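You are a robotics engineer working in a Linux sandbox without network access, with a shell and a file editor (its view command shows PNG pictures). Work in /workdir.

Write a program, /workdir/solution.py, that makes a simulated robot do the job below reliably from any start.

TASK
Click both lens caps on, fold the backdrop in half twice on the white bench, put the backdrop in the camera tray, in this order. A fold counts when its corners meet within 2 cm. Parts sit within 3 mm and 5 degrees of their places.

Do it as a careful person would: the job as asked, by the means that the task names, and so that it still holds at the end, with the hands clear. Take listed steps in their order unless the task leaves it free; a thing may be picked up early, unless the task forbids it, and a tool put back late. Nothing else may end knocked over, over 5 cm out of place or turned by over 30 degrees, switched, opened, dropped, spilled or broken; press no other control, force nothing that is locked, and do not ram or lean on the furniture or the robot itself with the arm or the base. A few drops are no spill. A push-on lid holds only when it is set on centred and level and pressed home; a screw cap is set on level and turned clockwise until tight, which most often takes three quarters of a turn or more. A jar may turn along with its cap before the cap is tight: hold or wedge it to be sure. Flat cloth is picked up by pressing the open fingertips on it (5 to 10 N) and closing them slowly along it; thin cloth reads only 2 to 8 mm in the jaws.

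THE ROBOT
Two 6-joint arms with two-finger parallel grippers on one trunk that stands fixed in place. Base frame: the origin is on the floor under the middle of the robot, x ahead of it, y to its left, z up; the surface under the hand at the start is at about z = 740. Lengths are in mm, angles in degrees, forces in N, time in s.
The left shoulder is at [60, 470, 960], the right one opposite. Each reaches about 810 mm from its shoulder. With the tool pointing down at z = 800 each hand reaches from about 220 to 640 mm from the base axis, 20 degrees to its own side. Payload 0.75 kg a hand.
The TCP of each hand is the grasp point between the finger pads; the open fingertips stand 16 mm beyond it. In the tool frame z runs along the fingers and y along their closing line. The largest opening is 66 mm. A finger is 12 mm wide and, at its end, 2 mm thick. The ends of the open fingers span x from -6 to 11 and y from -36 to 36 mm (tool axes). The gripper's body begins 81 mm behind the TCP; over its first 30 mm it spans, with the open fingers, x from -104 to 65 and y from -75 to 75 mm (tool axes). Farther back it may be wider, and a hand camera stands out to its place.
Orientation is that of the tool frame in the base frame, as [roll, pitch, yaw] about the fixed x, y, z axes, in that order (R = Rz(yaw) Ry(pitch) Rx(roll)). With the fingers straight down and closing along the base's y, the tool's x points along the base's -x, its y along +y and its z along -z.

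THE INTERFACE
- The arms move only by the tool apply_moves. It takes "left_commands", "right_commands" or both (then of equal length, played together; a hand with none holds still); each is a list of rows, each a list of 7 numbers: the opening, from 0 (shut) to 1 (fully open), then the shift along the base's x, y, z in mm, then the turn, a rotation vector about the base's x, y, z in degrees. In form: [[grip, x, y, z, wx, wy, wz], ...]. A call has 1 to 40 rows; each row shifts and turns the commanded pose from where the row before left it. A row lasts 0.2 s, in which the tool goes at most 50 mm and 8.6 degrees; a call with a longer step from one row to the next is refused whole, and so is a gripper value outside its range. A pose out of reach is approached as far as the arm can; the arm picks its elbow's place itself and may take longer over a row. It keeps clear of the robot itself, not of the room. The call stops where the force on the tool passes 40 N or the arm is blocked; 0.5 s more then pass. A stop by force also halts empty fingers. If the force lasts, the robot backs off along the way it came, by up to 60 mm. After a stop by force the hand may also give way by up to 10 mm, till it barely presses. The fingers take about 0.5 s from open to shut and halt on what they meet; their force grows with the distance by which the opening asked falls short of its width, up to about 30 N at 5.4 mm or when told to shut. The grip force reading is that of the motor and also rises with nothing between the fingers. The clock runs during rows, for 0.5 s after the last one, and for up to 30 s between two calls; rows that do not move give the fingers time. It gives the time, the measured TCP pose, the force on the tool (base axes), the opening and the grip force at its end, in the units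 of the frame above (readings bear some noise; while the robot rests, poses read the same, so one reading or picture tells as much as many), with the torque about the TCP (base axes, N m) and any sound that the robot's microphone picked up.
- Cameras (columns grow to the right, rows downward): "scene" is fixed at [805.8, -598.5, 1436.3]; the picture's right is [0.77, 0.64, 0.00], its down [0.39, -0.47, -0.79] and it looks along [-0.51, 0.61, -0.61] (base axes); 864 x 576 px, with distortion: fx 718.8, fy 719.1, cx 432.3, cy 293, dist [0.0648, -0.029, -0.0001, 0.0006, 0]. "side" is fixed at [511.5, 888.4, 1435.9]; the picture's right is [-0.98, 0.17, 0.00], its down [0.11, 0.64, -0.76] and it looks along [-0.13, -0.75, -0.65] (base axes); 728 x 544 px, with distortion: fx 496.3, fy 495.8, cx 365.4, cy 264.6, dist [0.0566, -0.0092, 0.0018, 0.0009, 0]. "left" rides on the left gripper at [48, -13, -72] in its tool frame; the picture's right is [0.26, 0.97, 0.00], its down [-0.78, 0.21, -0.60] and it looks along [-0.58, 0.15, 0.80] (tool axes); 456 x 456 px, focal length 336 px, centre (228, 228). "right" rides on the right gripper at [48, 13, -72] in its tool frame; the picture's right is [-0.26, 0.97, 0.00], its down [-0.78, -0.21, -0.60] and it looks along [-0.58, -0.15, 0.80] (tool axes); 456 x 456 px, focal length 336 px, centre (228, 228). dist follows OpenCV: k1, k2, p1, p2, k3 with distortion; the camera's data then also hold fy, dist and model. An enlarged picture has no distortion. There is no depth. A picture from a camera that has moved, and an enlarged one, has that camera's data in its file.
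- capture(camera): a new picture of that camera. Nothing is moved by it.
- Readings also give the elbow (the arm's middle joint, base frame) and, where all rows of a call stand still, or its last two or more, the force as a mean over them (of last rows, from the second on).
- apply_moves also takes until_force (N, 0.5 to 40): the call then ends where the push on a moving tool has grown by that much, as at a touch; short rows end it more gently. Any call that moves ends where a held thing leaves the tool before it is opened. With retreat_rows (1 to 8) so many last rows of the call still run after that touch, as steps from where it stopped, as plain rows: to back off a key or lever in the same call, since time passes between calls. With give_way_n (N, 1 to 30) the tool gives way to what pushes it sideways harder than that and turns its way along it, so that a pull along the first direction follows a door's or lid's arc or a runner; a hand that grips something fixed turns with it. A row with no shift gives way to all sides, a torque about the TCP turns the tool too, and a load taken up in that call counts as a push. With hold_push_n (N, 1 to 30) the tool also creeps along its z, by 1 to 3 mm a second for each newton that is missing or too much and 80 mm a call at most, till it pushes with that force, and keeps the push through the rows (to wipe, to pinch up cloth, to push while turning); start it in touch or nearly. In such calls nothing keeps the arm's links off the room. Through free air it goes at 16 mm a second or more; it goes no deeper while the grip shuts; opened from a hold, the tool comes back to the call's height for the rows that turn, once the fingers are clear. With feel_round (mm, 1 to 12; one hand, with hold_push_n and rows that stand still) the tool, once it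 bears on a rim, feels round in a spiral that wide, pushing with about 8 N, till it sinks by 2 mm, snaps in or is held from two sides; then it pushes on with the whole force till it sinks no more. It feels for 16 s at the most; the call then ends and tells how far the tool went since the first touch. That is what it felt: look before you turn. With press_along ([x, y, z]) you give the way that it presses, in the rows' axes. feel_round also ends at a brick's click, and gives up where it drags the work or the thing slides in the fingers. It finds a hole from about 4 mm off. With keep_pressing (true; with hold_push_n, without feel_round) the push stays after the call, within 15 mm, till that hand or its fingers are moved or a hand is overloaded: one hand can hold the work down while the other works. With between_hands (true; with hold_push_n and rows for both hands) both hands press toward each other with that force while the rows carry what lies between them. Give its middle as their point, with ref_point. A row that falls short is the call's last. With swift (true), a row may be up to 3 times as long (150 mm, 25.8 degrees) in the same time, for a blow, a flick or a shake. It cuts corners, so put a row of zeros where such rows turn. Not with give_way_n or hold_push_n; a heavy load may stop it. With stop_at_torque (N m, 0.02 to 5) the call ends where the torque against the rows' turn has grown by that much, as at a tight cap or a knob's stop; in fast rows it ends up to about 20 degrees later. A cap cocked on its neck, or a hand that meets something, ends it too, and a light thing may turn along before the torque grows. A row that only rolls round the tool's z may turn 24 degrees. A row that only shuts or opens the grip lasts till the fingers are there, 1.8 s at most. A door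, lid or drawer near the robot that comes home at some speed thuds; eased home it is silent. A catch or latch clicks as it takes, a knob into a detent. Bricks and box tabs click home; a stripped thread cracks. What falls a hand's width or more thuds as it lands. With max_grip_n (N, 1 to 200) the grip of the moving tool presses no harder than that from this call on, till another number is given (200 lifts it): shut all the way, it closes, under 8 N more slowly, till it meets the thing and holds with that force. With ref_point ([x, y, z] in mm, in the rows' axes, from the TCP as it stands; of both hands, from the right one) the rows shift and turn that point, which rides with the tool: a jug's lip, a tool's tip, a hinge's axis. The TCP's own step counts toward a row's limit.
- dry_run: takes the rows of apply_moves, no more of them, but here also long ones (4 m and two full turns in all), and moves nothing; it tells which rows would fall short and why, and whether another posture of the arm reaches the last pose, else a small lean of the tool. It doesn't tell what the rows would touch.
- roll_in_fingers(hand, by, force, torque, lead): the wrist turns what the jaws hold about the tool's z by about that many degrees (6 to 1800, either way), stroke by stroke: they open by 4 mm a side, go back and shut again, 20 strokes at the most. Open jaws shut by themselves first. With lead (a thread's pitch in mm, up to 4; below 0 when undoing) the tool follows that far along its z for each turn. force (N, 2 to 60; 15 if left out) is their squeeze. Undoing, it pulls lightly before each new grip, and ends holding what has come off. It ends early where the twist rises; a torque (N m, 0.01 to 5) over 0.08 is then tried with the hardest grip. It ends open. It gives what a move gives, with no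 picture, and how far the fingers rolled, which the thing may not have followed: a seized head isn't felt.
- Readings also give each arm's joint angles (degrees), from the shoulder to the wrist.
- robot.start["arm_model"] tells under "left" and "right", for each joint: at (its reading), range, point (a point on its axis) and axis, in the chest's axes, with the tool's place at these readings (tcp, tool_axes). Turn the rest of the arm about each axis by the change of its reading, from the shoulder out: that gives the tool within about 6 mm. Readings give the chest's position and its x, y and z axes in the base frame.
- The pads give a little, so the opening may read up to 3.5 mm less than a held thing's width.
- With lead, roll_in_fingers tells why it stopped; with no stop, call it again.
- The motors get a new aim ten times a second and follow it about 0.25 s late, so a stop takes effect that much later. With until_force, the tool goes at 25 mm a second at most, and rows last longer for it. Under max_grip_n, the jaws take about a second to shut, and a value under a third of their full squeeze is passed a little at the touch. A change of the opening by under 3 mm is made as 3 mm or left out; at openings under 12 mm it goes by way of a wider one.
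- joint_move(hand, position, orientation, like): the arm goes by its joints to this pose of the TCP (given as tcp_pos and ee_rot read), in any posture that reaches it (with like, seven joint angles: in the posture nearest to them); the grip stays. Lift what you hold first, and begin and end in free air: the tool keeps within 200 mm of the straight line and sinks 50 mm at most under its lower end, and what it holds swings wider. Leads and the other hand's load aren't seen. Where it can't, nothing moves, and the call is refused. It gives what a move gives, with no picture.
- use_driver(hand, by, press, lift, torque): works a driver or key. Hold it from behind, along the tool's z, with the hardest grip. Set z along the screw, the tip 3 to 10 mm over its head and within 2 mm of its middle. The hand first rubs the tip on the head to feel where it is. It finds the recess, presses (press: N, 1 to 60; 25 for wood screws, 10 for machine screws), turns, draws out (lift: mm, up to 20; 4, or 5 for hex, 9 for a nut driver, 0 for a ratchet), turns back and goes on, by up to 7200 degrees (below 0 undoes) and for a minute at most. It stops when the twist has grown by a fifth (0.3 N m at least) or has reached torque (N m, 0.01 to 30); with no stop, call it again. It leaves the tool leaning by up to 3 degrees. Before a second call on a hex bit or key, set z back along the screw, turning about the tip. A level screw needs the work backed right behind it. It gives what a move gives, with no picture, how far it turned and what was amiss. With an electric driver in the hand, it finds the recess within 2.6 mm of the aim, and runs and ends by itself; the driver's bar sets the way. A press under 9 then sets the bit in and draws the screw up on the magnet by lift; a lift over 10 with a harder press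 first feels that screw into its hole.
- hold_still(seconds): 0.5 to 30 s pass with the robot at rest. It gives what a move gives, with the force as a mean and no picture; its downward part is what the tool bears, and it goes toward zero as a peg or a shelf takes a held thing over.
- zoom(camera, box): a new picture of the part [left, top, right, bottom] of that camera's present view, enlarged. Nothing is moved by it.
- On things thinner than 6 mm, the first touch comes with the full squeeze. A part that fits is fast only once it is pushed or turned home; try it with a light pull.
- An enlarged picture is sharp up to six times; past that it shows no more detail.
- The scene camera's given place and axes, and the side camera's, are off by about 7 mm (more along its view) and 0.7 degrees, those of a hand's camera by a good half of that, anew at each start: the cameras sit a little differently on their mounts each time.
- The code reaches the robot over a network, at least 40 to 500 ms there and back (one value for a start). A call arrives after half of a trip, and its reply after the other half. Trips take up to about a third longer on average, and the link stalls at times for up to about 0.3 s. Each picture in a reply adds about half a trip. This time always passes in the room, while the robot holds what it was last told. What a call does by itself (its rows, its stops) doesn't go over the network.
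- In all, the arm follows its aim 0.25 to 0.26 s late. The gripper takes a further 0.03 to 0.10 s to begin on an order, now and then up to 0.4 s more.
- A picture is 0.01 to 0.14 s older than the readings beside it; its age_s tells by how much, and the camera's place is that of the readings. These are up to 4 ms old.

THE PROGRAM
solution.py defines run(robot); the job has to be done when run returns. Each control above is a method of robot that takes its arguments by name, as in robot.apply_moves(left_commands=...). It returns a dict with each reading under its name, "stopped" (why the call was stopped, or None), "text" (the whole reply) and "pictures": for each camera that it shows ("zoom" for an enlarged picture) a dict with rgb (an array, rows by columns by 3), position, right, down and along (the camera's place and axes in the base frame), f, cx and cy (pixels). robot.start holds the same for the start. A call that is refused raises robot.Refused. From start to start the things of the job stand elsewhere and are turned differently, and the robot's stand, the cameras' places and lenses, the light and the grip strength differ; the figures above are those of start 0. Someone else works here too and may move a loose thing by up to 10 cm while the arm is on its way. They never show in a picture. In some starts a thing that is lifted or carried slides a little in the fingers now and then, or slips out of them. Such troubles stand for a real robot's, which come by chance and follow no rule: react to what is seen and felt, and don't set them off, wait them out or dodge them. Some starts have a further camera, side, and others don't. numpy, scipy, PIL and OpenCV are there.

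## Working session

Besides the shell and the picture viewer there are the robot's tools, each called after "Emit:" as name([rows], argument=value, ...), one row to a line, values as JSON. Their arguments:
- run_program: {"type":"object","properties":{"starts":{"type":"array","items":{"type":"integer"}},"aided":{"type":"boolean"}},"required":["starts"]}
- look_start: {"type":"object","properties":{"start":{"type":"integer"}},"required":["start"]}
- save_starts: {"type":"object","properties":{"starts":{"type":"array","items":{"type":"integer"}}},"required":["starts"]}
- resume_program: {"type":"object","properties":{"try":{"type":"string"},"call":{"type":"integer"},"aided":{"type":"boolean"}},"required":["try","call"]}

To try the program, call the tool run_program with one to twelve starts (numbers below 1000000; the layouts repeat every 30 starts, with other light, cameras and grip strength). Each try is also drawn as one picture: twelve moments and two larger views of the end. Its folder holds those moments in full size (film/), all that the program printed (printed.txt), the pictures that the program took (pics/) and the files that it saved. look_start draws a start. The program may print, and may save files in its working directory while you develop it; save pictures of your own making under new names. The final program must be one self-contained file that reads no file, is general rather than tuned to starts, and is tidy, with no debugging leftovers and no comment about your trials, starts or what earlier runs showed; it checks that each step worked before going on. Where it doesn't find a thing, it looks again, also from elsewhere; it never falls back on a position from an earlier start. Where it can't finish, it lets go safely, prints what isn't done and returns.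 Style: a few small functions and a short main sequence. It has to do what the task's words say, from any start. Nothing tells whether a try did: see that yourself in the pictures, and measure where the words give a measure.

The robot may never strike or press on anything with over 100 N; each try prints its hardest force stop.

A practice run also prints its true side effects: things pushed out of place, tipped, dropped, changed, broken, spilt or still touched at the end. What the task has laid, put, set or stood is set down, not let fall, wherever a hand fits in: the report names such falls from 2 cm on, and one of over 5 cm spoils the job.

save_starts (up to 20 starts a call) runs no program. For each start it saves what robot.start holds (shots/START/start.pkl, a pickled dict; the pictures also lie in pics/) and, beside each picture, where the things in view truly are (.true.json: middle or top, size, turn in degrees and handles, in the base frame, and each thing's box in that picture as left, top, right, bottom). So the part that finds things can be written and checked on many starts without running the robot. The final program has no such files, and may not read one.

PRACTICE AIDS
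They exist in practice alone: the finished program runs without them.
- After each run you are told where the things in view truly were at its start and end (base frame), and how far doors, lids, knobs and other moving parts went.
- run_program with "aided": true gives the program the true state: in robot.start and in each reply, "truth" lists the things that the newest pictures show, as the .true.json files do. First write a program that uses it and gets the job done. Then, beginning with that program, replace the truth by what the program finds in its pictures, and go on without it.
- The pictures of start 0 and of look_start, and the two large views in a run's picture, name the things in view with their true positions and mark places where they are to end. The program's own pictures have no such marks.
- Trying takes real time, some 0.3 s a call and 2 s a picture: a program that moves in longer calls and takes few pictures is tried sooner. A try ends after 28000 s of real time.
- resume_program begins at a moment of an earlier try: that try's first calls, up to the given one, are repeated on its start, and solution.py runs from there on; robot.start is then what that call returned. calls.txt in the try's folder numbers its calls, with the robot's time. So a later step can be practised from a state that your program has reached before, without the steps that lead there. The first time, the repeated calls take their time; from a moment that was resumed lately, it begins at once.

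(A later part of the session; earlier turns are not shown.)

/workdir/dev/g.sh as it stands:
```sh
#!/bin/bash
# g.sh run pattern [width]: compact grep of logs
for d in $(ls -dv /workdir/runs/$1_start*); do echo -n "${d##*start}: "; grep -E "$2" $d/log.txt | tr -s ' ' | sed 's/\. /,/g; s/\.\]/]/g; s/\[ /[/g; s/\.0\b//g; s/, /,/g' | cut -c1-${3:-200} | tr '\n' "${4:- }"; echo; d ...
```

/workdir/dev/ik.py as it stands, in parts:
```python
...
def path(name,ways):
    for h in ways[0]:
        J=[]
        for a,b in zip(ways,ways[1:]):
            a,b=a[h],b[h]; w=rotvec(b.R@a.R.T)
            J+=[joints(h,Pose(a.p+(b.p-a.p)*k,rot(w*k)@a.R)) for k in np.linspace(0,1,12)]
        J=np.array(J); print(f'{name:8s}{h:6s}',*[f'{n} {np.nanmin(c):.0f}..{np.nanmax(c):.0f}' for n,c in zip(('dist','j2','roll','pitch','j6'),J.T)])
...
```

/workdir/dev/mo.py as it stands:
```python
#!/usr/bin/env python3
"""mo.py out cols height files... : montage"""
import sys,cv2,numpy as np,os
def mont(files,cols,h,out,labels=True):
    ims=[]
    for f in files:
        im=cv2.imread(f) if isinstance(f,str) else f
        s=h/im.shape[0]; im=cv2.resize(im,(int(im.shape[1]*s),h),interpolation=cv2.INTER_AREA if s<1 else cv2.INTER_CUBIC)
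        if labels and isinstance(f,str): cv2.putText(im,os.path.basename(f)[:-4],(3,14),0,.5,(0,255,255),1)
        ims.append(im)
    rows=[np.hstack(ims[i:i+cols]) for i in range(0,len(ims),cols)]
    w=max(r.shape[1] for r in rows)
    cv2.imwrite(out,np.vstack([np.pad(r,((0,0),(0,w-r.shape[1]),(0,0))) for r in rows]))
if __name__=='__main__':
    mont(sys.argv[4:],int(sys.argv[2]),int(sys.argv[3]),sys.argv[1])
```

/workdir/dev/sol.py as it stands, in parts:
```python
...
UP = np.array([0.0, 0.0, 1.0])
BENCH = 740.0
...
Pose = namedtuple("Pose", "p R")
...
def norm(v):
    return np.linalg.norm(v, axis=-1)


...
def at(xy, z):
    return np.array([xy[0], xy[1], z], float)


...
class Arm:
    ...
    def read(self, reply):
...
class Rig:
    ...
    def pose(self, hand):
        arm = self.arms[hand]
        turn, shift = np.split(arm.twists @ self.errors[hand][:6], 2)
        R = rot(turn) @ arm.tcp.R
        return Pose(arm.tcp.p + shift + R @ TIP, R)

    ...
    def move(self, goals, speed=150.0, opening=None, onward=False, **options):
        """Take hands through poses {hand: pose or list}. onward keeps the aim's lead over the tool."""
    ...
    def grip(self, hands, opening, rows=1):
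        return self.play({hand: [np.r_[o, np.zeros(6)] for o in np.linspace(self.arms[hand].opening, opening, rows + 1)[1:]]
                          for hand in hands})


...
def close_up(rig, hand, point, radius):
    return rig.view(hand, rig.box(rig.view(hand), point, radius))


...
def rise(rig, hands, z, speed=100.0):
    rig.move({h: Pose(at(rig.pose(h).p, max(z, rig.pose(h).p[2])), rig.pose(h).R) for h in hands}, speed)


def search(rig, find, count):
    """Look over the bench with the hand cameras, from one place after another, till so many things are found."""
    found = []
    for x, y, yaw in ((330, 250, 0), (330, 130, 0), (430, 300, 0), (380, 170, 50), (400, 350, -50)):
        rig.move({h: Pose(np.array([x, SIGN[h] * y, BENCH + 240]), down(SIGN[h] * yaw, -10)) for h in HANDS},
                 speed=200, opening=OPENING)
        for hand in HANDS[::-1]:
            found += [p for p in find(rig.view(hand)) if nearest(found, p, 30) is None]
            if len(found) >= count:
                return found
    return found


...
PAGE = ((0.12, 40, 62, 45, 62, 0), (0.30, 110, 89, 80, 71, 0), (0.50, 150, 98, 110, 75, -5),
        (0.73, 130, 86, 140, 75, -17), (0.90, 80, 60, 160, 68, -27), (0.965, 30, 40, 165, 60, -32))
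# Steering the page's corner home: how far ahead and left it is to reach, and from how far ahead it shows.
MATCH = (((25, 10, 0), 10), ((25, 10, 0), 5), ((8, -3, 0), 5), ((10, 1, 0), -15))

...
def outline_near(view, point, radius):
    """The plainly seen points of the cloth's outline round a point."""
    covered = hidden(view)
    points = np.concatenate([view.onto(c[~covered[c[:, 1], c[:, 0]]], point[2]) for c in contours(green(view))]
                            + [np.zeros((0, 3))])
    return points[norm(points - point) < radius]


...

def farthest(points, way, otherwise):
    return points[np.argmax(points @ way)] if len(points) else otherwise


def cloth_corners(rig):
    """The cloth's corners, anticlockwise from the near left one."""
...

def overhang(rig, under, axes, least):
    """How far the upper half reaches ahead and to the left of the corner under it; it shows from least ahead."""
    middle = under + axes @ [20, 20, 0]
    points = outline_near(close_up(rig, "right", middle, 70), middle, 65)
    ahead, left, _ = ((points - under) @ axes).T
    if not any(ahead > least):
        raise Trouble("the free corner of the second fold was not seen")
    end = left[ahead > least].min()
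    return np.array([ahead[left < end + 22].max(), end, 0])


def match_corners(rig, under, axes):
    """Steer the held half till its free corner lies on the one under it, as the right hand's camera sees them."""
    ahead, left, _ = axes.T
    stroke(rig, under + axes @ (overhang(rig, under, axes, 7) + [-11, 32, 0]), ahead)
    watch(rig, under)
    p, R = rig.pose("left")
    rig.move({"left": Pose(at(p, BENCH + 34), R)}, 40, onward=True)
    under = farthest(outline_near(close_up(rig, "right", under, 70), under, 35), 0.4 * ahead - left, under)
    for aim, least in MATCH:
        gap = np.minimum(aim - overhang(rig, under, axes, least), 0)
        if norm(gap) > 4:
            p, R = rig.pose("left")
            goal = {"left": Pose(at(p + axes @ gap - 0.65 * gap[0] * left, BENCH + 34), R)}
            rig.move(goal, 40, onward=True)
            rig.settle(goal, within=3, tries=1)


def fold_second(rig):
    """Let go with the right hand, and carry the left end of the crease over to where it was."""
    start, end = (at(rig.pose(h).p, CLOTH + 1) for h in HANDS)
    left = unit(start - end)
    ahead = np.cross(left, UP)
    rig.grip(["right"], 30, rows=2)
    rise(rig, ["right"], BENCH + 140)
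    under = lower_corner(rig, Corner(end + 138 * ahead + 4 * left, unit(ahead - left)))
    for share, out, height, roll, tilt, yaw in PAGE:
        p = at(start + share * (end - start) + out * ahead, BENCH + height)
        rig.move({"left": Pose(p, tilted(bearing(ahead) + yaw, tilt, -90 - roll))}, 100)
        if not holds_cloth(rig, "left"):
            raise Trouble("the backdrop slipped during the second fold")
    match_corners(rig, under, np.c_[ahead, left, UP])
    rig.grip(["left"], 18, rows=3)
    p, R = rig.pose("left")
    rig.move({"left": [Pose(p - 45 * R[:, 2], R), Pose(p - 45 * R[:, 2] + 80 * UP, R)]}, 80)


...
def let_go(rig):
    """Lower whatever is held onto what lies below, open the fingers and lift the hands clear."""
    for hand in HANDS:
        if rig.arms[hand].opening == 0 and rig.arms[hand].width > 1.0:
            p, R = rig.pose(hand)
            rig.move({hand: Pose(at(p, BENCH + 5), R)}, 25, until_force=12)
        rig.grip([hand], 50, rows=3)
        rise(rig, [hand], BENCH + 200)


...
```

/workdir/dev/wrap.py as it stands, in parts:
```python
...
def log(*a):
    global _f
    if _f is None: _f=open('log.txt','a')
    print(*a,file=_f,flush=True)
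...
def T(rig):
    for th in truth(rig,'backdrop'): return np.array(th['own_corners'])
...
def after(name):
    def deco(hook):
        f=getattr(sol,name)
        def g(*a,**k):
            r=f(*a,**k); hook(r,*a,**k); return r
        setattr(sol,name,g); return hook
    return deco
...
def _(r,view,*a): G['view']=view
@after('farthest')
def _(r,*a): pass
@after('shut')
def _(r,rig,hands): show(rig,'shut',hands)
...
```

```bash
cd /workdir && grep -E '^(EVENT|LOW|PAIR)|matched' runs/062_start75/log.txt | tail -n +3 | cut -c1-220; grep -l 'out of reach' runs/062*/log.txt; grep -c 'out of reach' runs/060*/log.txt | tr '\n' ' ' | sed 's/runs.060_//g; s/.log.txt//g'; ls runs/062_start75/ | grep -E 'low|over'
```

```text
PAIR [-4.  6.] [0. 4.]
LOW None [[-1.0, -5.0, 1.0], [0.0, -10.0, 3.0]]
LOW [6. 0.] [[2.0, -6.0, 1.0], [1.0, -11.0, 2.0]]
REP matched 23 [[-7, -18], [0, 3], [0, -3], [4, -8]] at [564, -186, 742]
 265.5 matched   l p[ 439.7 -156.6  787.5] lag[ 2.5  6.7 -3.3] F[ 1.9 -4.4 -0.3] w2.2
runs/062_start60/log.txt
runs/062_start77/log.txt
runs/062_start92/log.txt
start60:0 start66:0 start75:4 start77:0 start78:0 start89:0 start90:0 start91:0 start92:0 start93:0 start94:0 start95:0 p02_low.png
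p03_low.png
p04_over.png
p05_over.png
p06_over.png
p07_over.png
p08_over.png
```

```bash
cd /workdir
python3 - <<'E'
s=open('dev/sol.py').read()
s=s.replace("(0.73, 130, 86, 140, 75, -17), (0.90, 80, 60, 160, 68, -27), (0.965, 30, 40, 165, 60, -32))","(0.73, 130, 86, 140, 75, -16), (0.89, 80, 60, 160, 68, -25), (0.955, 30, 40, 165, 60, -29))")
s=s.replace("MATCH = (((25, 10, 0), 10), ((25, 10, 0), 5), ((8, -3, 0), 5), ((10, 1, 0), -15))","MATCH = (((26, 11, 0), 6), ((26, 11, 0), 5), ((9, -1, 0), 5), ((11, 2, 0), -15))")
s=s.replace('''under, 70), under, 35), 0.4 * ahead - left, under)''','''under, 70), under, 21), 0.4 * ahead - left, under)''')
s=s.replace('''    rig.grip(["left"], 18, rows=3)
    p, R = rig.pose("left")
    rig.move({"left": [Pose(p - 45 * R[:, 2], R), Pose(p - 45 * R[:, 2] + 80 * UP, R)]}, 80)
''','''    release(rig, "left", 18)
''')
s=s.replace('''def search(rig, find, count):''','''def release(rig, hand, opening):
    """Open the fingers, draw them out along their length and lift them."""
    rig.grip([hand], opening, rows=3)
    p, R = rig.pose(hand)
    rig.move({hand: [Pose(p - 45 * R[:, 2] + height * UP, R) for height in (0, 80)]}, 80)


def search(rig, find, count):''')
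s=s.replace('''            rig.move({hand: Pose(at(p, BENCH + 5), R)}, 25, until_force=12)
        rig.grip([hand], 50, rows=3)
        rise(rig, [hand], BENCH + 200)
''','''            rig.move({hand: Pose(at(p, BENCH + 5 + 30 * norm(R[:2, 2])), R)}, 25, until_force=12)
        release(rig, hand, 50)
''')
open('dev/sol.py','w').write(s)
E
diff dev/sol.py dev/sol_060.py | grep '^<'
```

```text
< def release(rig, hand, opening):
<     """Open the fingers, draw them out along their length and lift them."""
<     rig.grip([hand], opening, rows=3)
<     p, R = rig.pose(hand)
<     rig.move({hand: [Pose(p - 45 * R[:, 2] + height * UP, R) for height in (0, 80)]}, 80)
< 
< 
<         (0.73, 130, 86, 140, 75, -16), (0.89, 80, 60, 160, 68, -25), (0.955, 30, 40, 165, 60, -29))
< MATCH = (((26, 11, 0), 6), ((26, 11, 0), 5), ((9, -1, 0), 5), ((11, 2, 0), -15))
<     under = farthest(outline_near(close_up(rig, "right", under, 70), under, 21), 0.4 * ahead - left, under)
<     release(rig, "left", 18)
<             rig.move({hand: Pose(at(p, BENCH + 5 + 30 * norm(R[:2, 2])), R)}, 25, until_force=12)
<         release(rig, hand, 50)
```

Emit:
run_program(starts=[60,75,77,92,90,89,96,97,98,99,100,101], aided=true)

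```text
start 60: the program ran to its end; ended at 250 s after 184 calls; force stops 0; side effects: none; picture: runs/063_start60/film.png
truly, at the start (base frame, mm): lens cap middle [328.0, -154.0, 747.0], turned -96.0 degrees; lens cap middle [311.0, -340.0, 747.0], turned -103.0 degrees; backdrop middle [495.0, 29.0, 751.0], its own corners [[350.0, 154.0, 741.0], [403.0, -125.0, 741.0], [639.0, -96.0, 741.0], [592.0, 188.0, 741.0]], 53% lying open; white bench top [595.0, 470.0, 740.0], turned -90.0 degrees; backdrop tray top [465.0, 405.0, 744.0], turned -90.0 degrees
truly, at the end (base frame, mm): lens cap middle [529.0, -290.0, 821.0], turned -97.0 degrees; lens cap middle [461.0, -290.0, 821.0], turned -102.0 degrees; backdrop middle [454.0, 395.0, 749.0], its own corners [[524.0, 297.0, 749.0], [527.0, 298.0, 746.0], [525.0, 294.0, 747.0], [530.0, 299.0, 748.0]], 27% lying open; white bench top [595.0, 470.0, 740.0], turned -90.0 degrees; backdrop tray top [465.0, 405.0, 744.0], turned -90.0 degrees; camera tray middle [465.0, 405.0, 757.0], turned -90.0 degrees; stack tube middle [525.0, 610.0, 790.0], turned -90.0 degrees; test slug middle [395.0, 640.0, 752.0], turned -90.0 degrees; test slug middle [375.0, 720.0, 752.0], turned -90.0 degrees; tube bridge middle [515.0, 710.0, 763.0], turned -95.0 degrees; filter bowl middle [575.0, -630.0, 790.0], turned -90.0 degrees

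start 75: the program ran to its end; ended at 300 s after 187 calls; force stops 0; side effects: none; picture: runs/063_start75/film.png
truly, at the start (base frame, mm): lens cap middle [468.0, -151.0, 747.0], turned -68.0 degrees; lens cap middle [386.0, -282.0, 747.0], turned -95.0 degrees; backdrop middle [495.0, 29.0, 751.0], its own corners [[350.0, 154.0, 741.0], [403.0, -125.0, 741.0], [639.0, -96.0, 741.0], [592.0, 188.0, 741.0]], 53% lying open; white bench top [595.0, 470.0, 740.0], turned -90.0 degrees; backdrop tray top [465.0, 405.0, 744.0], turned -90.0 degrees; camera tray middle [465.0, 405.0, 757.0], turned -90.0 degrees
truly, at the end (base frame, mm): lens cap middle [529.0, -290.0, 821.0], turned -11.0 degrees; lens cap middle [461.0, -290.0, 821.0], turned -100.0 degrees; backdrop middle [465.0, 395.0, 750.0], its own corners [[542.0, 310.0, 749.0], [545.0, 300.0, 747.0], [547.0, 300.0, 748.0], [549.0, 312.0, 749.0]], 27% lying open; white bench top [595.0, 470.0, 740.0], turned -90.0 degrees; backdrop tray top [465.0, 405.0, 744.0], turned -90.0 degrees; camera tray middle [465.0, 405.0, 757.0], turned -90.0 degrees; stack tube middle [525.0, 610.0, 790.0], turned -90.0 degrees; test slug middle [395.0, 640.0, 752.0], turned -90.0 degrees; tube bridge middle [515.0, 710.0, 763.0], turned -95.0 degrees; test slug middle [375.0, 720.0, 752.0], turned -90.0 degrees; filter bowl middle [575.0, -630.0, 790.0], turned -90.0 degrees

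start 77: the program ran to its end; ended at 259 s after 183 calls; force stops 0; side effects: none; picture: runs/063_start77/film.png
truly, at the start (base frame, mm): lens cap middle [319.0, -245.0, 747.0], turned -89.0 degrees; lens cap middle [333.0, -362.0, 747.0], turned -90.0 degrees; backdrop middle [495.0, 29.0, 751.0], its own corners [[350.0, 154.0, 741.0], [403.0, -125.0, 741.0], [639.0, -96.0, 741.0], [592.0, 188.0, 741.0]], 53% lying open; white bench top [595.0, 470.0, 740.0], turned -90.0 degrees; backdrop tray top [465.0, 405.0, 744.0], turned -90.0 degrees; camera tray middle [465.0, 405.0, 757.0], turned -90.0 degrees
truly, at the end (base frame, mm): lens cap middle [529.0, -290.0, 821.0], turned -88.0 degrees; lens cap middle [461.0, -290.0, 821.0], turned -89.0 degrees; backdrop middle [449.0, 404.0, 750.0], its own corners [[524.0, 309.0, 750.0], [526.0, 311.0, 746.0], [528.0, 311.0, 747.0], [528.0, 312.0, 749.0]], 26% lying open; white bench top [595.0, 470.0, 740.0], turned -90.0 degrees; backdrop tray top [465.0, 405.0, 744.0], turned -90.0 degrees; camera tray middle [465.0, 405.0, 757.0], turned -90.0 degrees; stack tube middle [525.0, 610.0, 790.0], turned -90.0 degrees; test slug middle [395.0, 640.0, 752.0], turned -90.0 degrees; tube bridge middle [515.0, 710.0, 763.0], turned -95.0 degrees; test slug middle [375.0, 720.0, 752.0], turned -90.0 degrees; filter bowl middle [575.0, -630.0, 790.0], turned -90.0 degrees

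start 92: the program ran to its end; ended at 223 s after 184 calls; force stops 0; side effects: none; picture: runs/063_start92/film.png
truly, at the start (base frame, mm): lens cap middle [368.0, -241.0, 747.0], turned -97.0 degrees; lens cap middle [296.0, -319.0, 747.0], turned -55.0 degrees; backdrop middle [495.0, 29.0, 751.0], its own corners [[350.0, 154.0, 741.0], [403.0, -125.0, 741.0], [639.0, -96.0, 741.0], [592.0, 188.0, 741.0]], 53% lying open; white bench top [595.0, 470.0, 740.0], turned -90.0 degrees; backdrop tray top [465.0, 405.0, 744.0], turned -90.0 degrees; camera tray middle [465.0, 405.0, 757.0], turned -90.0 degrees
truly, at the end (base frame, mm): lens cap middle [461.0, -290.0, 821.0], turned -98.0 degrees; lens cap middle [529.0, -290.0, 821.0], turned -55.0 degrees; backdrop middle [454.0, 394.0, 750.0], its own corners [[528.0, 299.0, 749.0], [523.0, 298.0, 745.0], [525.0, 296.0, 747.0], [532.0, 297.0, 747.0]], 27% lying open; white bench top [595.0, 470.0, 740.0], turned -90.0 degrees; backdrop tray top [465.0, 405.0, 744.0], turned -90.0 degrees; camera tray middle [465.0, 405.0, 757.0], turned -90.0 degrees; stack tube middle [525.0, 610.0, 790.0], turned -90.0 degrees; test slug middle [395.0, 640.0, 752.0], turned -90.0 degrees; test slug middle [375.0, 720.0, 752.0], turned -90.0 degrees; tube bridge middle [515.0, 710.0, 763.0], turned -95.0 degrees; filter bowl middle [575.0, -630.0, 790.0], turned -90.0 degrees

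start 90: the program ran to its end; ended at 271 s after 192 calls; force stops 0; side effects: none; picture: runs/063_start90/film.png
truly, at the start (base frame, mm): lens cap middle [328.0, -154.0, 747.0], turned -96.0 degrees; lens cap middle [311.0, -340.0, 747.0], turned -103.0 degrees; backdrop middle [495.0, 29.0, 751.0], its own corners [[350.0, 154.0, 741.0], [403.0, -125.0, 741.0], [639.0, -96.0, 741.0], [592.0, 188.0, 741.0]], 53% lying open; white bench top [595.0, 470.0, 740.0], turned -90.0 degrees; backdrop tray top [465.0, 405.0, 744.0], turned -90.0 degrees; camera tray middle [465.0, 405.0, 757.0], turned -90.0 degrees
truly, at the end (base frame, mm): lens cap middle [529.0, -290.0, 821.0], turned -97.0 degrees; lens cap middle [461.0, -290.0, 821.0], turned -100.0 degrees; backdrop middle [464.0, 392.0, 750.0], its own corners [[537.0, 305.0, 750.0], [550.0, 302.0, 748.0], [548.0, 297.0, 749.0], [546.0, 308.0, 750.0]], 27% lying open; white bench top [595.0, 470.0, 740.0], turned -90.0 degrees; backdrop tray top [465.0, 405.0, 744.0], turned -90.0 degrees; camera tray middle [465.0, 405.0, 757.0], turned -90.0 degrees; stack tube middle [525.0, 610.0, 790.0], turned -90.0 degrees; test slug middle [395.0, 640.0, 752.0], turned -90.0 degrees; test slug middle [375.0, 720.0, 752.0], turned -90.0 degrees; tube bridge middle [515.0, 710.0, 763.0], turned -95.0 degrees; filter bowl middle [575.0, -630.0, 790.0], turned -90.0 degrees

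start 89: the program ran to its end; ended at 297 s after 184 calls; force stops 0; side effects: none; picture: runs/063_start89/film.png
truly, at the start (base frame, mm): lens cap middle [498.0, -178.0, 747.0], turned -109.0 degrees; lens cap middle [300.0, -213.0, 747.0], turned -57.0 degrees; backdrop middle [495.0, 29.0, 751.0], its own corners [[350.0, 154.0, 741.0], [403.0, -125.0, 741.0], [639.0, -96.0, 741.0], [592.0, 188.0, 741.0]], 53% lying open; white bench top [595.0, 470.0, 740.0], turned -90.0 degrees; backdrop tray top [465.0, 405.0, 744.0], turned -90.0 degrees; camera tray middle [465.0, 405.0, 757.0], turned -90.0 degrees
truly, at the end (base frame, mm): lens cap middle [461.0, -290.0, 821.0], turned -58.0 degrees; lens cap middle [529.0, -290.0, 821.0], turned -57.0 degrees; backdrop middle [457.0, 402.0, 749.0], its own corners [[530.0, 306.0, 750.0], [532.0, 312.0, 745.0], [533.0, 307.0, 747.0], [536.0, 308.0, 747.0]], 27% lying open; white bench top [595.0, 470.0, 740.0], turned -90.0 degrees; backdrop tray top [464.0, 405.0, 744.0], turned -90.0 degrees; camera tray middle [464.0, 405.0, 757.0], turned -90.0 degrees; stack tube middle [525.0, 610.0, 790.0], turned -90.0 degrees; test slug middle [395.0, 640.0, 752.0], turned -90.0 degrees; tube bridge middle [515.0, 710.0, 763.0], turned -95.0 degrees; test slug middle [375.0, 720.0, 752.0], turned -90.0 degrees; filter bowl middle [575.0, -630.0, 790.0], turned -90.0 degrees

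start 96: the program ran to its end; ended at 226 s after 182 calls; force stops 0; side effects: none; picture: runs/063_start96/film.png
truly, at the start (base frame, mm): lens cap middle [403.0, -166.0, 747.0], turned -87.0 degrees; lens cap middle [341.0, -209.0, 747.0], turned -88.0 degrees; backdrop middle [495.0, 29.0, 751.0], its own corners [[350.0, 154.0, 741.0], [403.0, -125.0, 741.0], [639.0, -96.0, 741.0], [592.0, 188.0, 741.0]], 53% lying open; white bench top [595.0, 470.0, 740.0], turned -90.0 degrees; backdrop tray top [465.0, 405.0, 744.0], turned -90.0 degrees; camera tray middle [465.0, 405.0, 757.0], turned -90.0 degrees
truly, at the end (base frame, mm): lens cap middle [461.0, -290.0, 821.0], turned -138.0 degrees; lens cap middle [529.0, -290.0, 821.0], turned -89.0 degrees; backdrop middle [450.0, 394.0, 749.0], its own corners [[521.0, 298.0, 750.0], [530.0, 301.0, 747.0], [526.0, 299.0, 748.0], [525.0, 301.0, 749.0]], 26% lying open; white bench top [595.0, 470.0, 740.0], turned -90.0 degrees; backdrop tray top [465.0, 405.0, 744.0], turned -90.0 degrees; camera tray middle [465.0, 405.0, 757.0], turned -90.0 degrees; stack tube middle [525.0, 610.0, 790.0], turned -90.0 degrees; test slug middle [395.0, 640.0, 752.0], turned -90.0 degrees; test slug middle [375.0, 720.0, 752.0], turned -90.0 degrees; tube bridge middle [515.0, 710.0, 763.0], turned -95.0 degrees; filter bowl middle [575.0, -630.0, 790.0], turned -90.0 degrees

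start 97: the program ran to its end; ended at 273 s after 181 calls; force stops 0; side effects: none; picture: runs/063_start97/film.png
truly, at the start (base frame, mm): lens cap middle [380.0, -228.0, 747.0], turned -55.0 degrees; lens cap middle [288.0, -302.0, 747.0], turned -90.0 degrees; backdrop middle [495.0, 29.0, 751.0], its own corners [[350.0, 154.0, 741.0], [403.0, -125.0, 741.0], [639.0, -96.0, 741.0], [592.0, 188.0, 741.0]], 53% lying open; white bench top [595.0, 470.0, 740.0], turned -90.0 degrees; backdrop tray top [465.0, 405.0, 744.0], turned -90.0 degrees; camera tray middle [465.0, 405.0, 757.0], turned -90.0 degrees
truly, at the end (base frame, mm): lens cap middle [461.0, -290.0, 821.0], turned -55.0 degrees; lens cap middle [529.0, -290.0, 821.0], turned -90.0 degrees; backdrop middle [459.0, 401.0, 750.0], its own corners [[534.0, 312.0, 750.0], [536.0, 305.0, 746.0], [537.0, 304.0, 748.0], [539.0, 313.0, 748.0]], 27% lying open; white bench top [595.0, 470.0, 740.0], turned -90.0 degrees; backdrop tray top [465.0, 405.0, 744.0], turned -90.0 degrees; camera tray middle [465.0, 405.0, 757.0], turned -90.0 degrees; stack tube middle [525.0, 610.0, 790.0], turned -90.0 degrees; test slug middle [395.0, 640.0, 752.0], turned -90.0 degrees; tube bridge middle [515.0, 710.0, 763.0], turned -95.0 degrees; test slug middle [375.0, 720.0, 752.0], turned -90.0 degrees; filter bowl middle [575.0, -630.0, 790.0], turned -90.0 degrees

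start 98: the program ran to its end; ended at 236 s after 193 calls; force stops 0; side effects: none; picture: runs/063_start98/film.png
truly, at the start (base frame, mm): lens cap middle [495.0, -158.0, 747.0], turned -106.0 degrees; lens cap middle [343.0, -307.0, 747.0], turned -81.0 degrees; backdrop middle [495.0, 29.0, 751.0], its own corners [[350.0, 154.0, 741.0], [403.0, -125.0, 741.0], [639.0, -96.0, 741.0], [592.0, 188.0, 741.0]], 53% lying open; white bench top [595.0, 470.0, 740.0], turned -90.0 degrees; backdrop tray top [465.0, 405.0, 744.0], turned -90.0 degrees
truly, at the end (base frame, mm): lens cap middle [529.0, -290.0, 821.0], turned -66.0 degrees; lens cap middle [461.0, -290.0, 821.0], turned -80.0 degrees; backdrop middle [461.0, 396.0, 749.0], its own corners [[533.0, 303.0, 749.0], [536.0, 299.0, 746.0], [536.0, 299.0, 748.0], [539.0, 305.0, 748.0]], 27% lying open; white bench top [595.0, 470.0, 740.0], turned -90.0 degrees; backdrop tray top [465.0, 405.0, 744.0], turned -90.0 degrees; camera tray middle [465.0, 405.0, 757.0], turned -90.0 degrees; stack tube middle [525.0, 610.0, 790.0], turned -90.0 degrees; test slug middle [395.0, 640.0, 752.0], turned -90.0 degrees; test slug middle [375.0, 720.0, 752.0], turned -90.0 degrees; tube bridge middle [515.0, 710.0, 763.0], turned -95.0 degrees; filter bowl middle [575.0, -630.0, 790.0], turned -90.0 degrees

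start 99: the program ran to its end; ended at 251 s after 183 calls; force stops 0; side effects: none; picture: runs/063_start99/film.png
truly, at the start (base frame, mm): lens cap middle [403.0, -171.0, 747.0], turned -74.0 degrees; lens cap middle [357.0, -245.0, 747.0], turned -126.0 degrees; backdrop middle [495.0, 29.0, 751.0], its own corners [[350.0, 154.0, 741.0], [403.0, -125.0, 741.0], [639.0, -96.0, 741.0], [592.0, 188.0, 741.0]], 53% lying open; white bench top [595.0, 470.0, 740.0], turned -90.0 degrees; backdrop tray top [465.0, 405.0, 744.0], turned -90.0 degrees; camera tray middle [465.0, 405.0, 757.0], turned -90.0 degrees
truly, at the end (base frame, mm): lens cap middle [529.0, -290.0, 821.0], turned -124.0 degrees; lens cap middle [461.0, -290.0, 821.0], turned -125.0 degrees; backdrop middle [462.0, 393.0, 750.0], its own corners [[529.0, 298.0, 751.0], [538.0, 295.0, 746.0], [537.0, 295.0, 748.0], [533.0, 298.0, 749.0]], 26% lying open; white bench top [595.0, 470.0, 740.0], turned -90.0 degrees; backdrop tray top [465.0, 405.0, 744.0], turned -90.0 degrees; camera tray middle [465.0, 405.0, 757.0], turned -90.0 degrees; stack tube middle [525.0, 610.0, 790.0], turned -90.0 degrees; test slug middle [395.0, 640.0, 752.0], turned -90.0 degrees; tube bridge middle [515.0, 710.0, 763.0], turned -95.0 degrees; test slug middle [375.0, 720.0, 752.0], turned -90.0 degrees; filter bowl middle [575.0, -630.0, 790.0], turned -90.0 degrees

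start 100: the program ran to its end; ended at 285 s after 183 calls; force stops 0; side effects: none; picture: runs/063_start100/film.png
truly, at the start (base frame, mm): lens cap middle [332.0, -256.0, 747.0], turned -95.0 degrees; lens cap middle [372.0, -370.0, 747.0], turned -89.0 degrees; backdrop middle [495.0, 29.0, 751.0], its own corners [[350.0, 154.0, 741.0], [403.0, -125.0, 741.0], [639.0, -96.0, 741.0], [592.0, 188.0, 741.0]], 53% lying open; white bench top [595.0, 470.0, 740.0], turned -90.0 degrees; backdrop tray top [465.0, 405.0, 744.0], turned -90.0 degrees
truly, at the end (base frame, mm): lens cap middle [529.0, -290.0, 821.0], turned -95.0 degrees; lens cap middle [461.0, -290.0, 821.0], turned -90.0 degrees; backdrop middle [464.0, 394.0, 749.0], its own corners [[538.0, 307.0, 750.0], [548.0, 302.0, 747.0], [547.0, 302.0, 748.0], [546.0, 308.0, 750.0]], 27% lying open; white bench top [595.0, 470.0, 740.0], turned -90.0 degrees; backdrop tray top [465.0, 405.0, 744.0], turned -90.0 degrees; camera tray middle [465.0, 405.0, 757.0], turned -90.0 degrees; stack tube middle [525.0, 610.0, 790.0], turned -90.0 degrees; test slug middle [395.0, 640.0, 752.0], turned -90.0 degrees; tube bridge middle [515.0, 710.0, 763.0], turned -95.0 degrees; test slug middle [375.0, 720.0, 752.0], turned -90.0 degrees; filter bowl middle [575.0, -630.0, 790.0], turned -90.0 degrees

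start 101: the program ran to its end; ended at 256 s after 182 calls; force stops 0; side effects: none; picture: runs/063_start101/film.png
truly, at the start (base frame, mm): lens cap middle [296.0, -153.0, 747.0], turned -120.0 degrees; lens cap middle [358.0, -369.0, 747.0], turned -100.0 degrees; backdrop middle [495.0, 29.0, 751.0], its own corners [[350.0, 154.0, 741.0], [403.0, -125.0, 741.0], [639.0, -96.0, 741.0], [592.0, 188.0, 741.0]], 53% lying open; white bench top [595.0, 470.0, 740.0], turned -90.0 degrees; backdrop tray top [465.0, 405.0, 744.0], turned -90.0 degrees
truly, at the end (base frame, mm): lens cap middle [529.0, -290.0, 821.0], turned -121.0 degrees; lens cap middle [461.0, -290.0, 821.0], turned -100.0 degrees; backdrop middle [454.0, 393.0, 749.0], its own corners [[532.0, 297.0, 747.0], [512.0, 293.0, 747.0], [514.0, 290.0, 749.0], [534.0, 298.0, 745.0]], 27% lying open; white bench top [595.0, 470.0, 740.0], turned -90.0 degrees; backdrop tray top [465.0, 405.0, 744.0], turned -90.0 degrees; camera tray middle [465.0, 405.0, 757.0], turned -90.0 degrees; stack tube middle [525.0, 610.0, 790.0], turned -90.0 degrees; test slug middle [395.0, 640.0, 752.0], turned -90.0 degrees; test slug middle [375.0, 720.0, 752.0], turned -90.0 degrees; tube bridge middle [515.0, 710.0, 763.0], turned -95.0 degrees; filter bowl middle [575.0, -630.0, 790.0], turned -90.0 degrees
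```

```bash
cd /workdir && cp dev/sol.py dev/sol_063.py; dev/g.sh 063 '^REP (prestroke|folded|end)|TROUBLE|out of reach' 90 | sed 's/REP //g; s/ at \[[-0-9,]*\]//g' | cut -c1-200; for s in 101 90; do echo == $s; grep -E '^(OVER|LOW|PAIR)|REP (matched|stroked|scooped)' runs/063_start$s/log.txt | tr -s ' ' | sed 's/\. /,/g; s/\.\]/]/g; s/\[ /[/g; s/, /,/g; s/ at .*//' | cut -c1-100; done; ls runs/063_start101
```

```text
60: prestroke 44 [[18,17],[0,3],[0,-3],[32,27]] folded 13 [[-4,-5],[-1,2],[1,-2],[5,3]] end 7 [[-2,1],[1,2],[-1,-2],[4,3]] 
75: prestroke 48 [[16,22],[0,2],[0,-2],[31,34]] folded 18 [[-2,-5],[-2,3],[2,-3],[9,8]] end 13 [[-4,10],[-1,0],[1,0],[3,12]] 
77: prestroke 55 [[30,30],[-1,2],[1,-2],[39,37]] folded 13 [[-6,-9],[-1,2],[1,-2],[1,-2]] end 5 [[-3,-2],[-1,0],[1,0],[1,1]] 
89: prestroke 56 [[28,28],[0,3],[0,-3],[40,35]] folded 15 [[-3,-10],[0,4],[0,-4],[4,-4]] end 8 [[-2,-4],[0,2],[0,-2],[4,-2]] 
90: prestroke 38 [[10,13],[2,4],[-2,-4],[24,24]] folded 15 [[-8,-5],[2,4],[-2,-4],[3,5]] end 14 [[-12,6],[1,2],[-1,-2],[-3,8]] 
92: prestroke 65 [[38,40],[-1,1],[1,-1],[45,46]] folded 11 [[2,-6],[-2,2],[2,-2],[8,-3]] end 9 [[4,2],[-1,1],[1,-1],[8,0]] 
96: prestroke 42 [[25,16],[2,4],[-2,-4],[31,23]] folded 14 [[-6,-7],[2,4],[-2,-4],[0,-2]] end 10 [[-7,-2],[2,1],[-2,-1],[-3,1]] 
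97: prestroke 43 [[22,17],[-1,2],[1,-2],[34,24]] folded 10 [[-4,-3],[-1,2],[1,-2],[4,3]] end 9 [[-2,8],[0,0],[0,0],[2,8]] 
98: prestroke 47 [[20,21],[0,3],[0,-3],[34,30]] folded 12 [[-5,-5],[0,3],[0,-3],[5,1]] end 7 [[-3,4],[0,0],[0,0],[3,6]] 
99: prestroke 45 [[27,21],[1,3],[-1,-3],[34,26]] folded 12 [[-6,-6],[0,4],[0,-4],[1,-2]] end 11 [[-8,3],[0,0],[0,0],[-4,3]] 
100: prestroke 46 [[21,18],[0,3],[0,-3],[34,28]] folded 13 [[-8,-4],[-1,3],[1,-3],[3,3]] end 12 [[-10,5],[0,0],[0,0],[-2,6]] 
101: prestroke 40 [[25,11],[0,3],[0,-3],[34,19]] folded 22 [[15,-6],[-1,3],[1,-3],[21,2]] end 23 [[19,6],[-1,2],[1,-2],[21,6]] 
== 101
PAIR [-2,6] [0,4]
LOW [-0,2] [[-3.0,-1.0,1.0],[-3.0,-6.0,3.0]]
OVER [33,12] [[26,13],[34,21],[1,5]] hand [-110,19,25]
REP stroked 32 [[24,1],[-1,3],[1,-3],[30,8]]
OVER [14,6] [[22,3],[28,11],[-3,7]] hand [-134,21,20]
OVER [14,6] [[22,3],[28,11],[-3,7]] hand [-134,21,20]
OVER [14,5] [[22,3],[28,11],[-3,7]] hand [-134,21,20]
OVER [5,-6] [[13,-3],[20,4],[-3,7]] hand [-139,18,31]
REP matched 23 [[15,-6],[-1,3],[1,-3],[21,1]]
REP scooped 22 [[15,-7],[-1,3],[1,-3],[20,1]]
== 90
PAIR [-4,5] [5,8]
LOW [3,-1] [[8.0,8.0,3.0],[4.0,0.0,3.0]]
OVER [26,17] [[11,16],[25,28],[3,7]] hand [-112,19,27]
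REP stroked 32 [[12,9],[2,4],[-2,-4],[20,19]]
OVER [25,13] [[13,13],[21,23],[3,8]] hand [-115,18,24]
OVER [25,14] [[13,13],[21,23],[3,8]] hand [-115,18,24]
OVER [25,14] [[13,13],[21,23],[3,8]] hand [-115,18,24]
OVER [8,-2] [[-7,-2],[4,8],[3,8]] hand [-130,13,32]
REP matched 15 [[-8,-6],[2,4],[-2,-4],[3,4]]
REP scooped 15 [[-8,-5],[2,4],[-2,-4],[3,5]]
cal.pkl
calls.txt
capped.pkl
film
film.png
flat.pkl
lay1.pkl
log.txt
p01_capped.png
p02_low.png
p03_over.png
p04_over.png
p05_over.png
p06_over.png
p07_over.png
p08_folded.png
p09_packet.png
p10_tray.png
p11_packet.png
p12_end.png
p13_tray.png
page.pkl
pics
printed.txt
solution.py
stowed.pkl
```

```bash
cd /workdir && python3 dev/mo.py m.png 4 330 runs/063_start101/p03_over.png runs/063_start101/p04_over.png runs/063_start101/p07_over.png runs/063_start101/p08_folded.png runs/063_start90/p0[45]_over.png runs/063_start89/p0[34]_over.png
```

```text
(no output)
```

View /workdir/m.png

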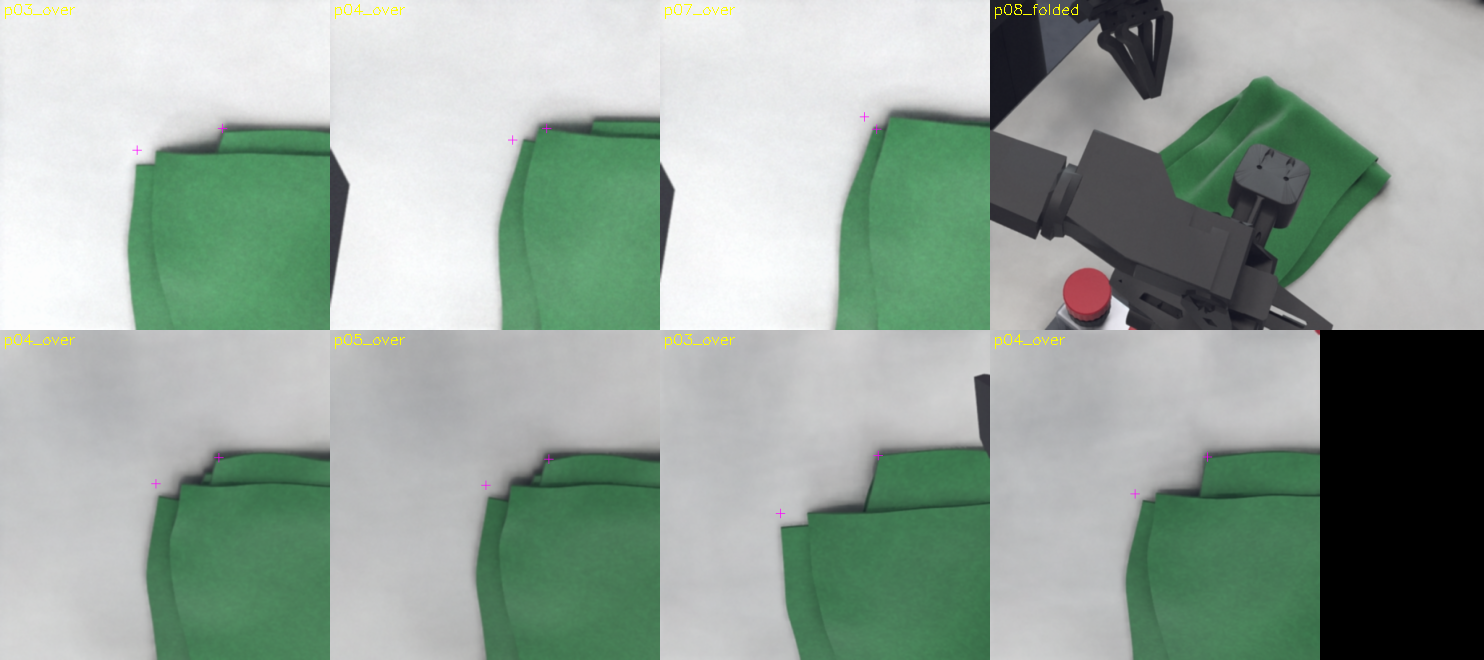

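```bash
cd /workdir
python3 - <<'E'
s=open('dev/sol.py').read()
s=s.replace('''def farthest(points, way, otherwise):
    return points[np.argmax(points @ way)] if len(points) else otherwise


''','')
s=s.replace('''def overhang(rig, under, axes, least):''','''def follow_corner(rig, under, axes):
    """Where a stroke has left the lower corner, which shows as a step in the cloth's right edge."""
    points = outline_near(close_up(rig, "right", under, 70), under, 21)
    picks = [points[np.argmax(points @ axes @ [slope, -1, 0])] for slope in (0.4, 0.1) if len(points)]
    return next((p for p in picks if norm(p - under) < 18), under + 5 * axes[:, 0])


def overhang(rig, under, axes, least):''')
s=s.replace('''    under = farthest(outline_near(close_up(rig, "right", under, 70), under, 21), 0.4 * ahead - left, under)
''','''    under = follow_corner(rig, under, axes)
''')
open('dev/sol.py','w').write(s)
w=open('dev/wrap.py').read()
w=w.replace("""@after('farthest')
def _(r,*a): pass
""","""@after('follow_corner')
def _(r,rig,under,axes):
    c=T(rig); log('FOLLOW',((r-under)@axes)[:2].round(),'' if c is None else ((c[2]-r)@axes)[:2].round())
""")
open('dev/wrap.py','w').write(w)
E
grep -n farthest dev/sol.py; python3 -c "import sys; sys.path.insert(0,'dev'); import wrap"
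```

```text
269:    """The four points of an outline that reach farthest along its diagonals, anticlockwise."""
440:    """The hand's yaw and lean, in reach, that keep it farthest from the low and the tall things round a cap."""
```

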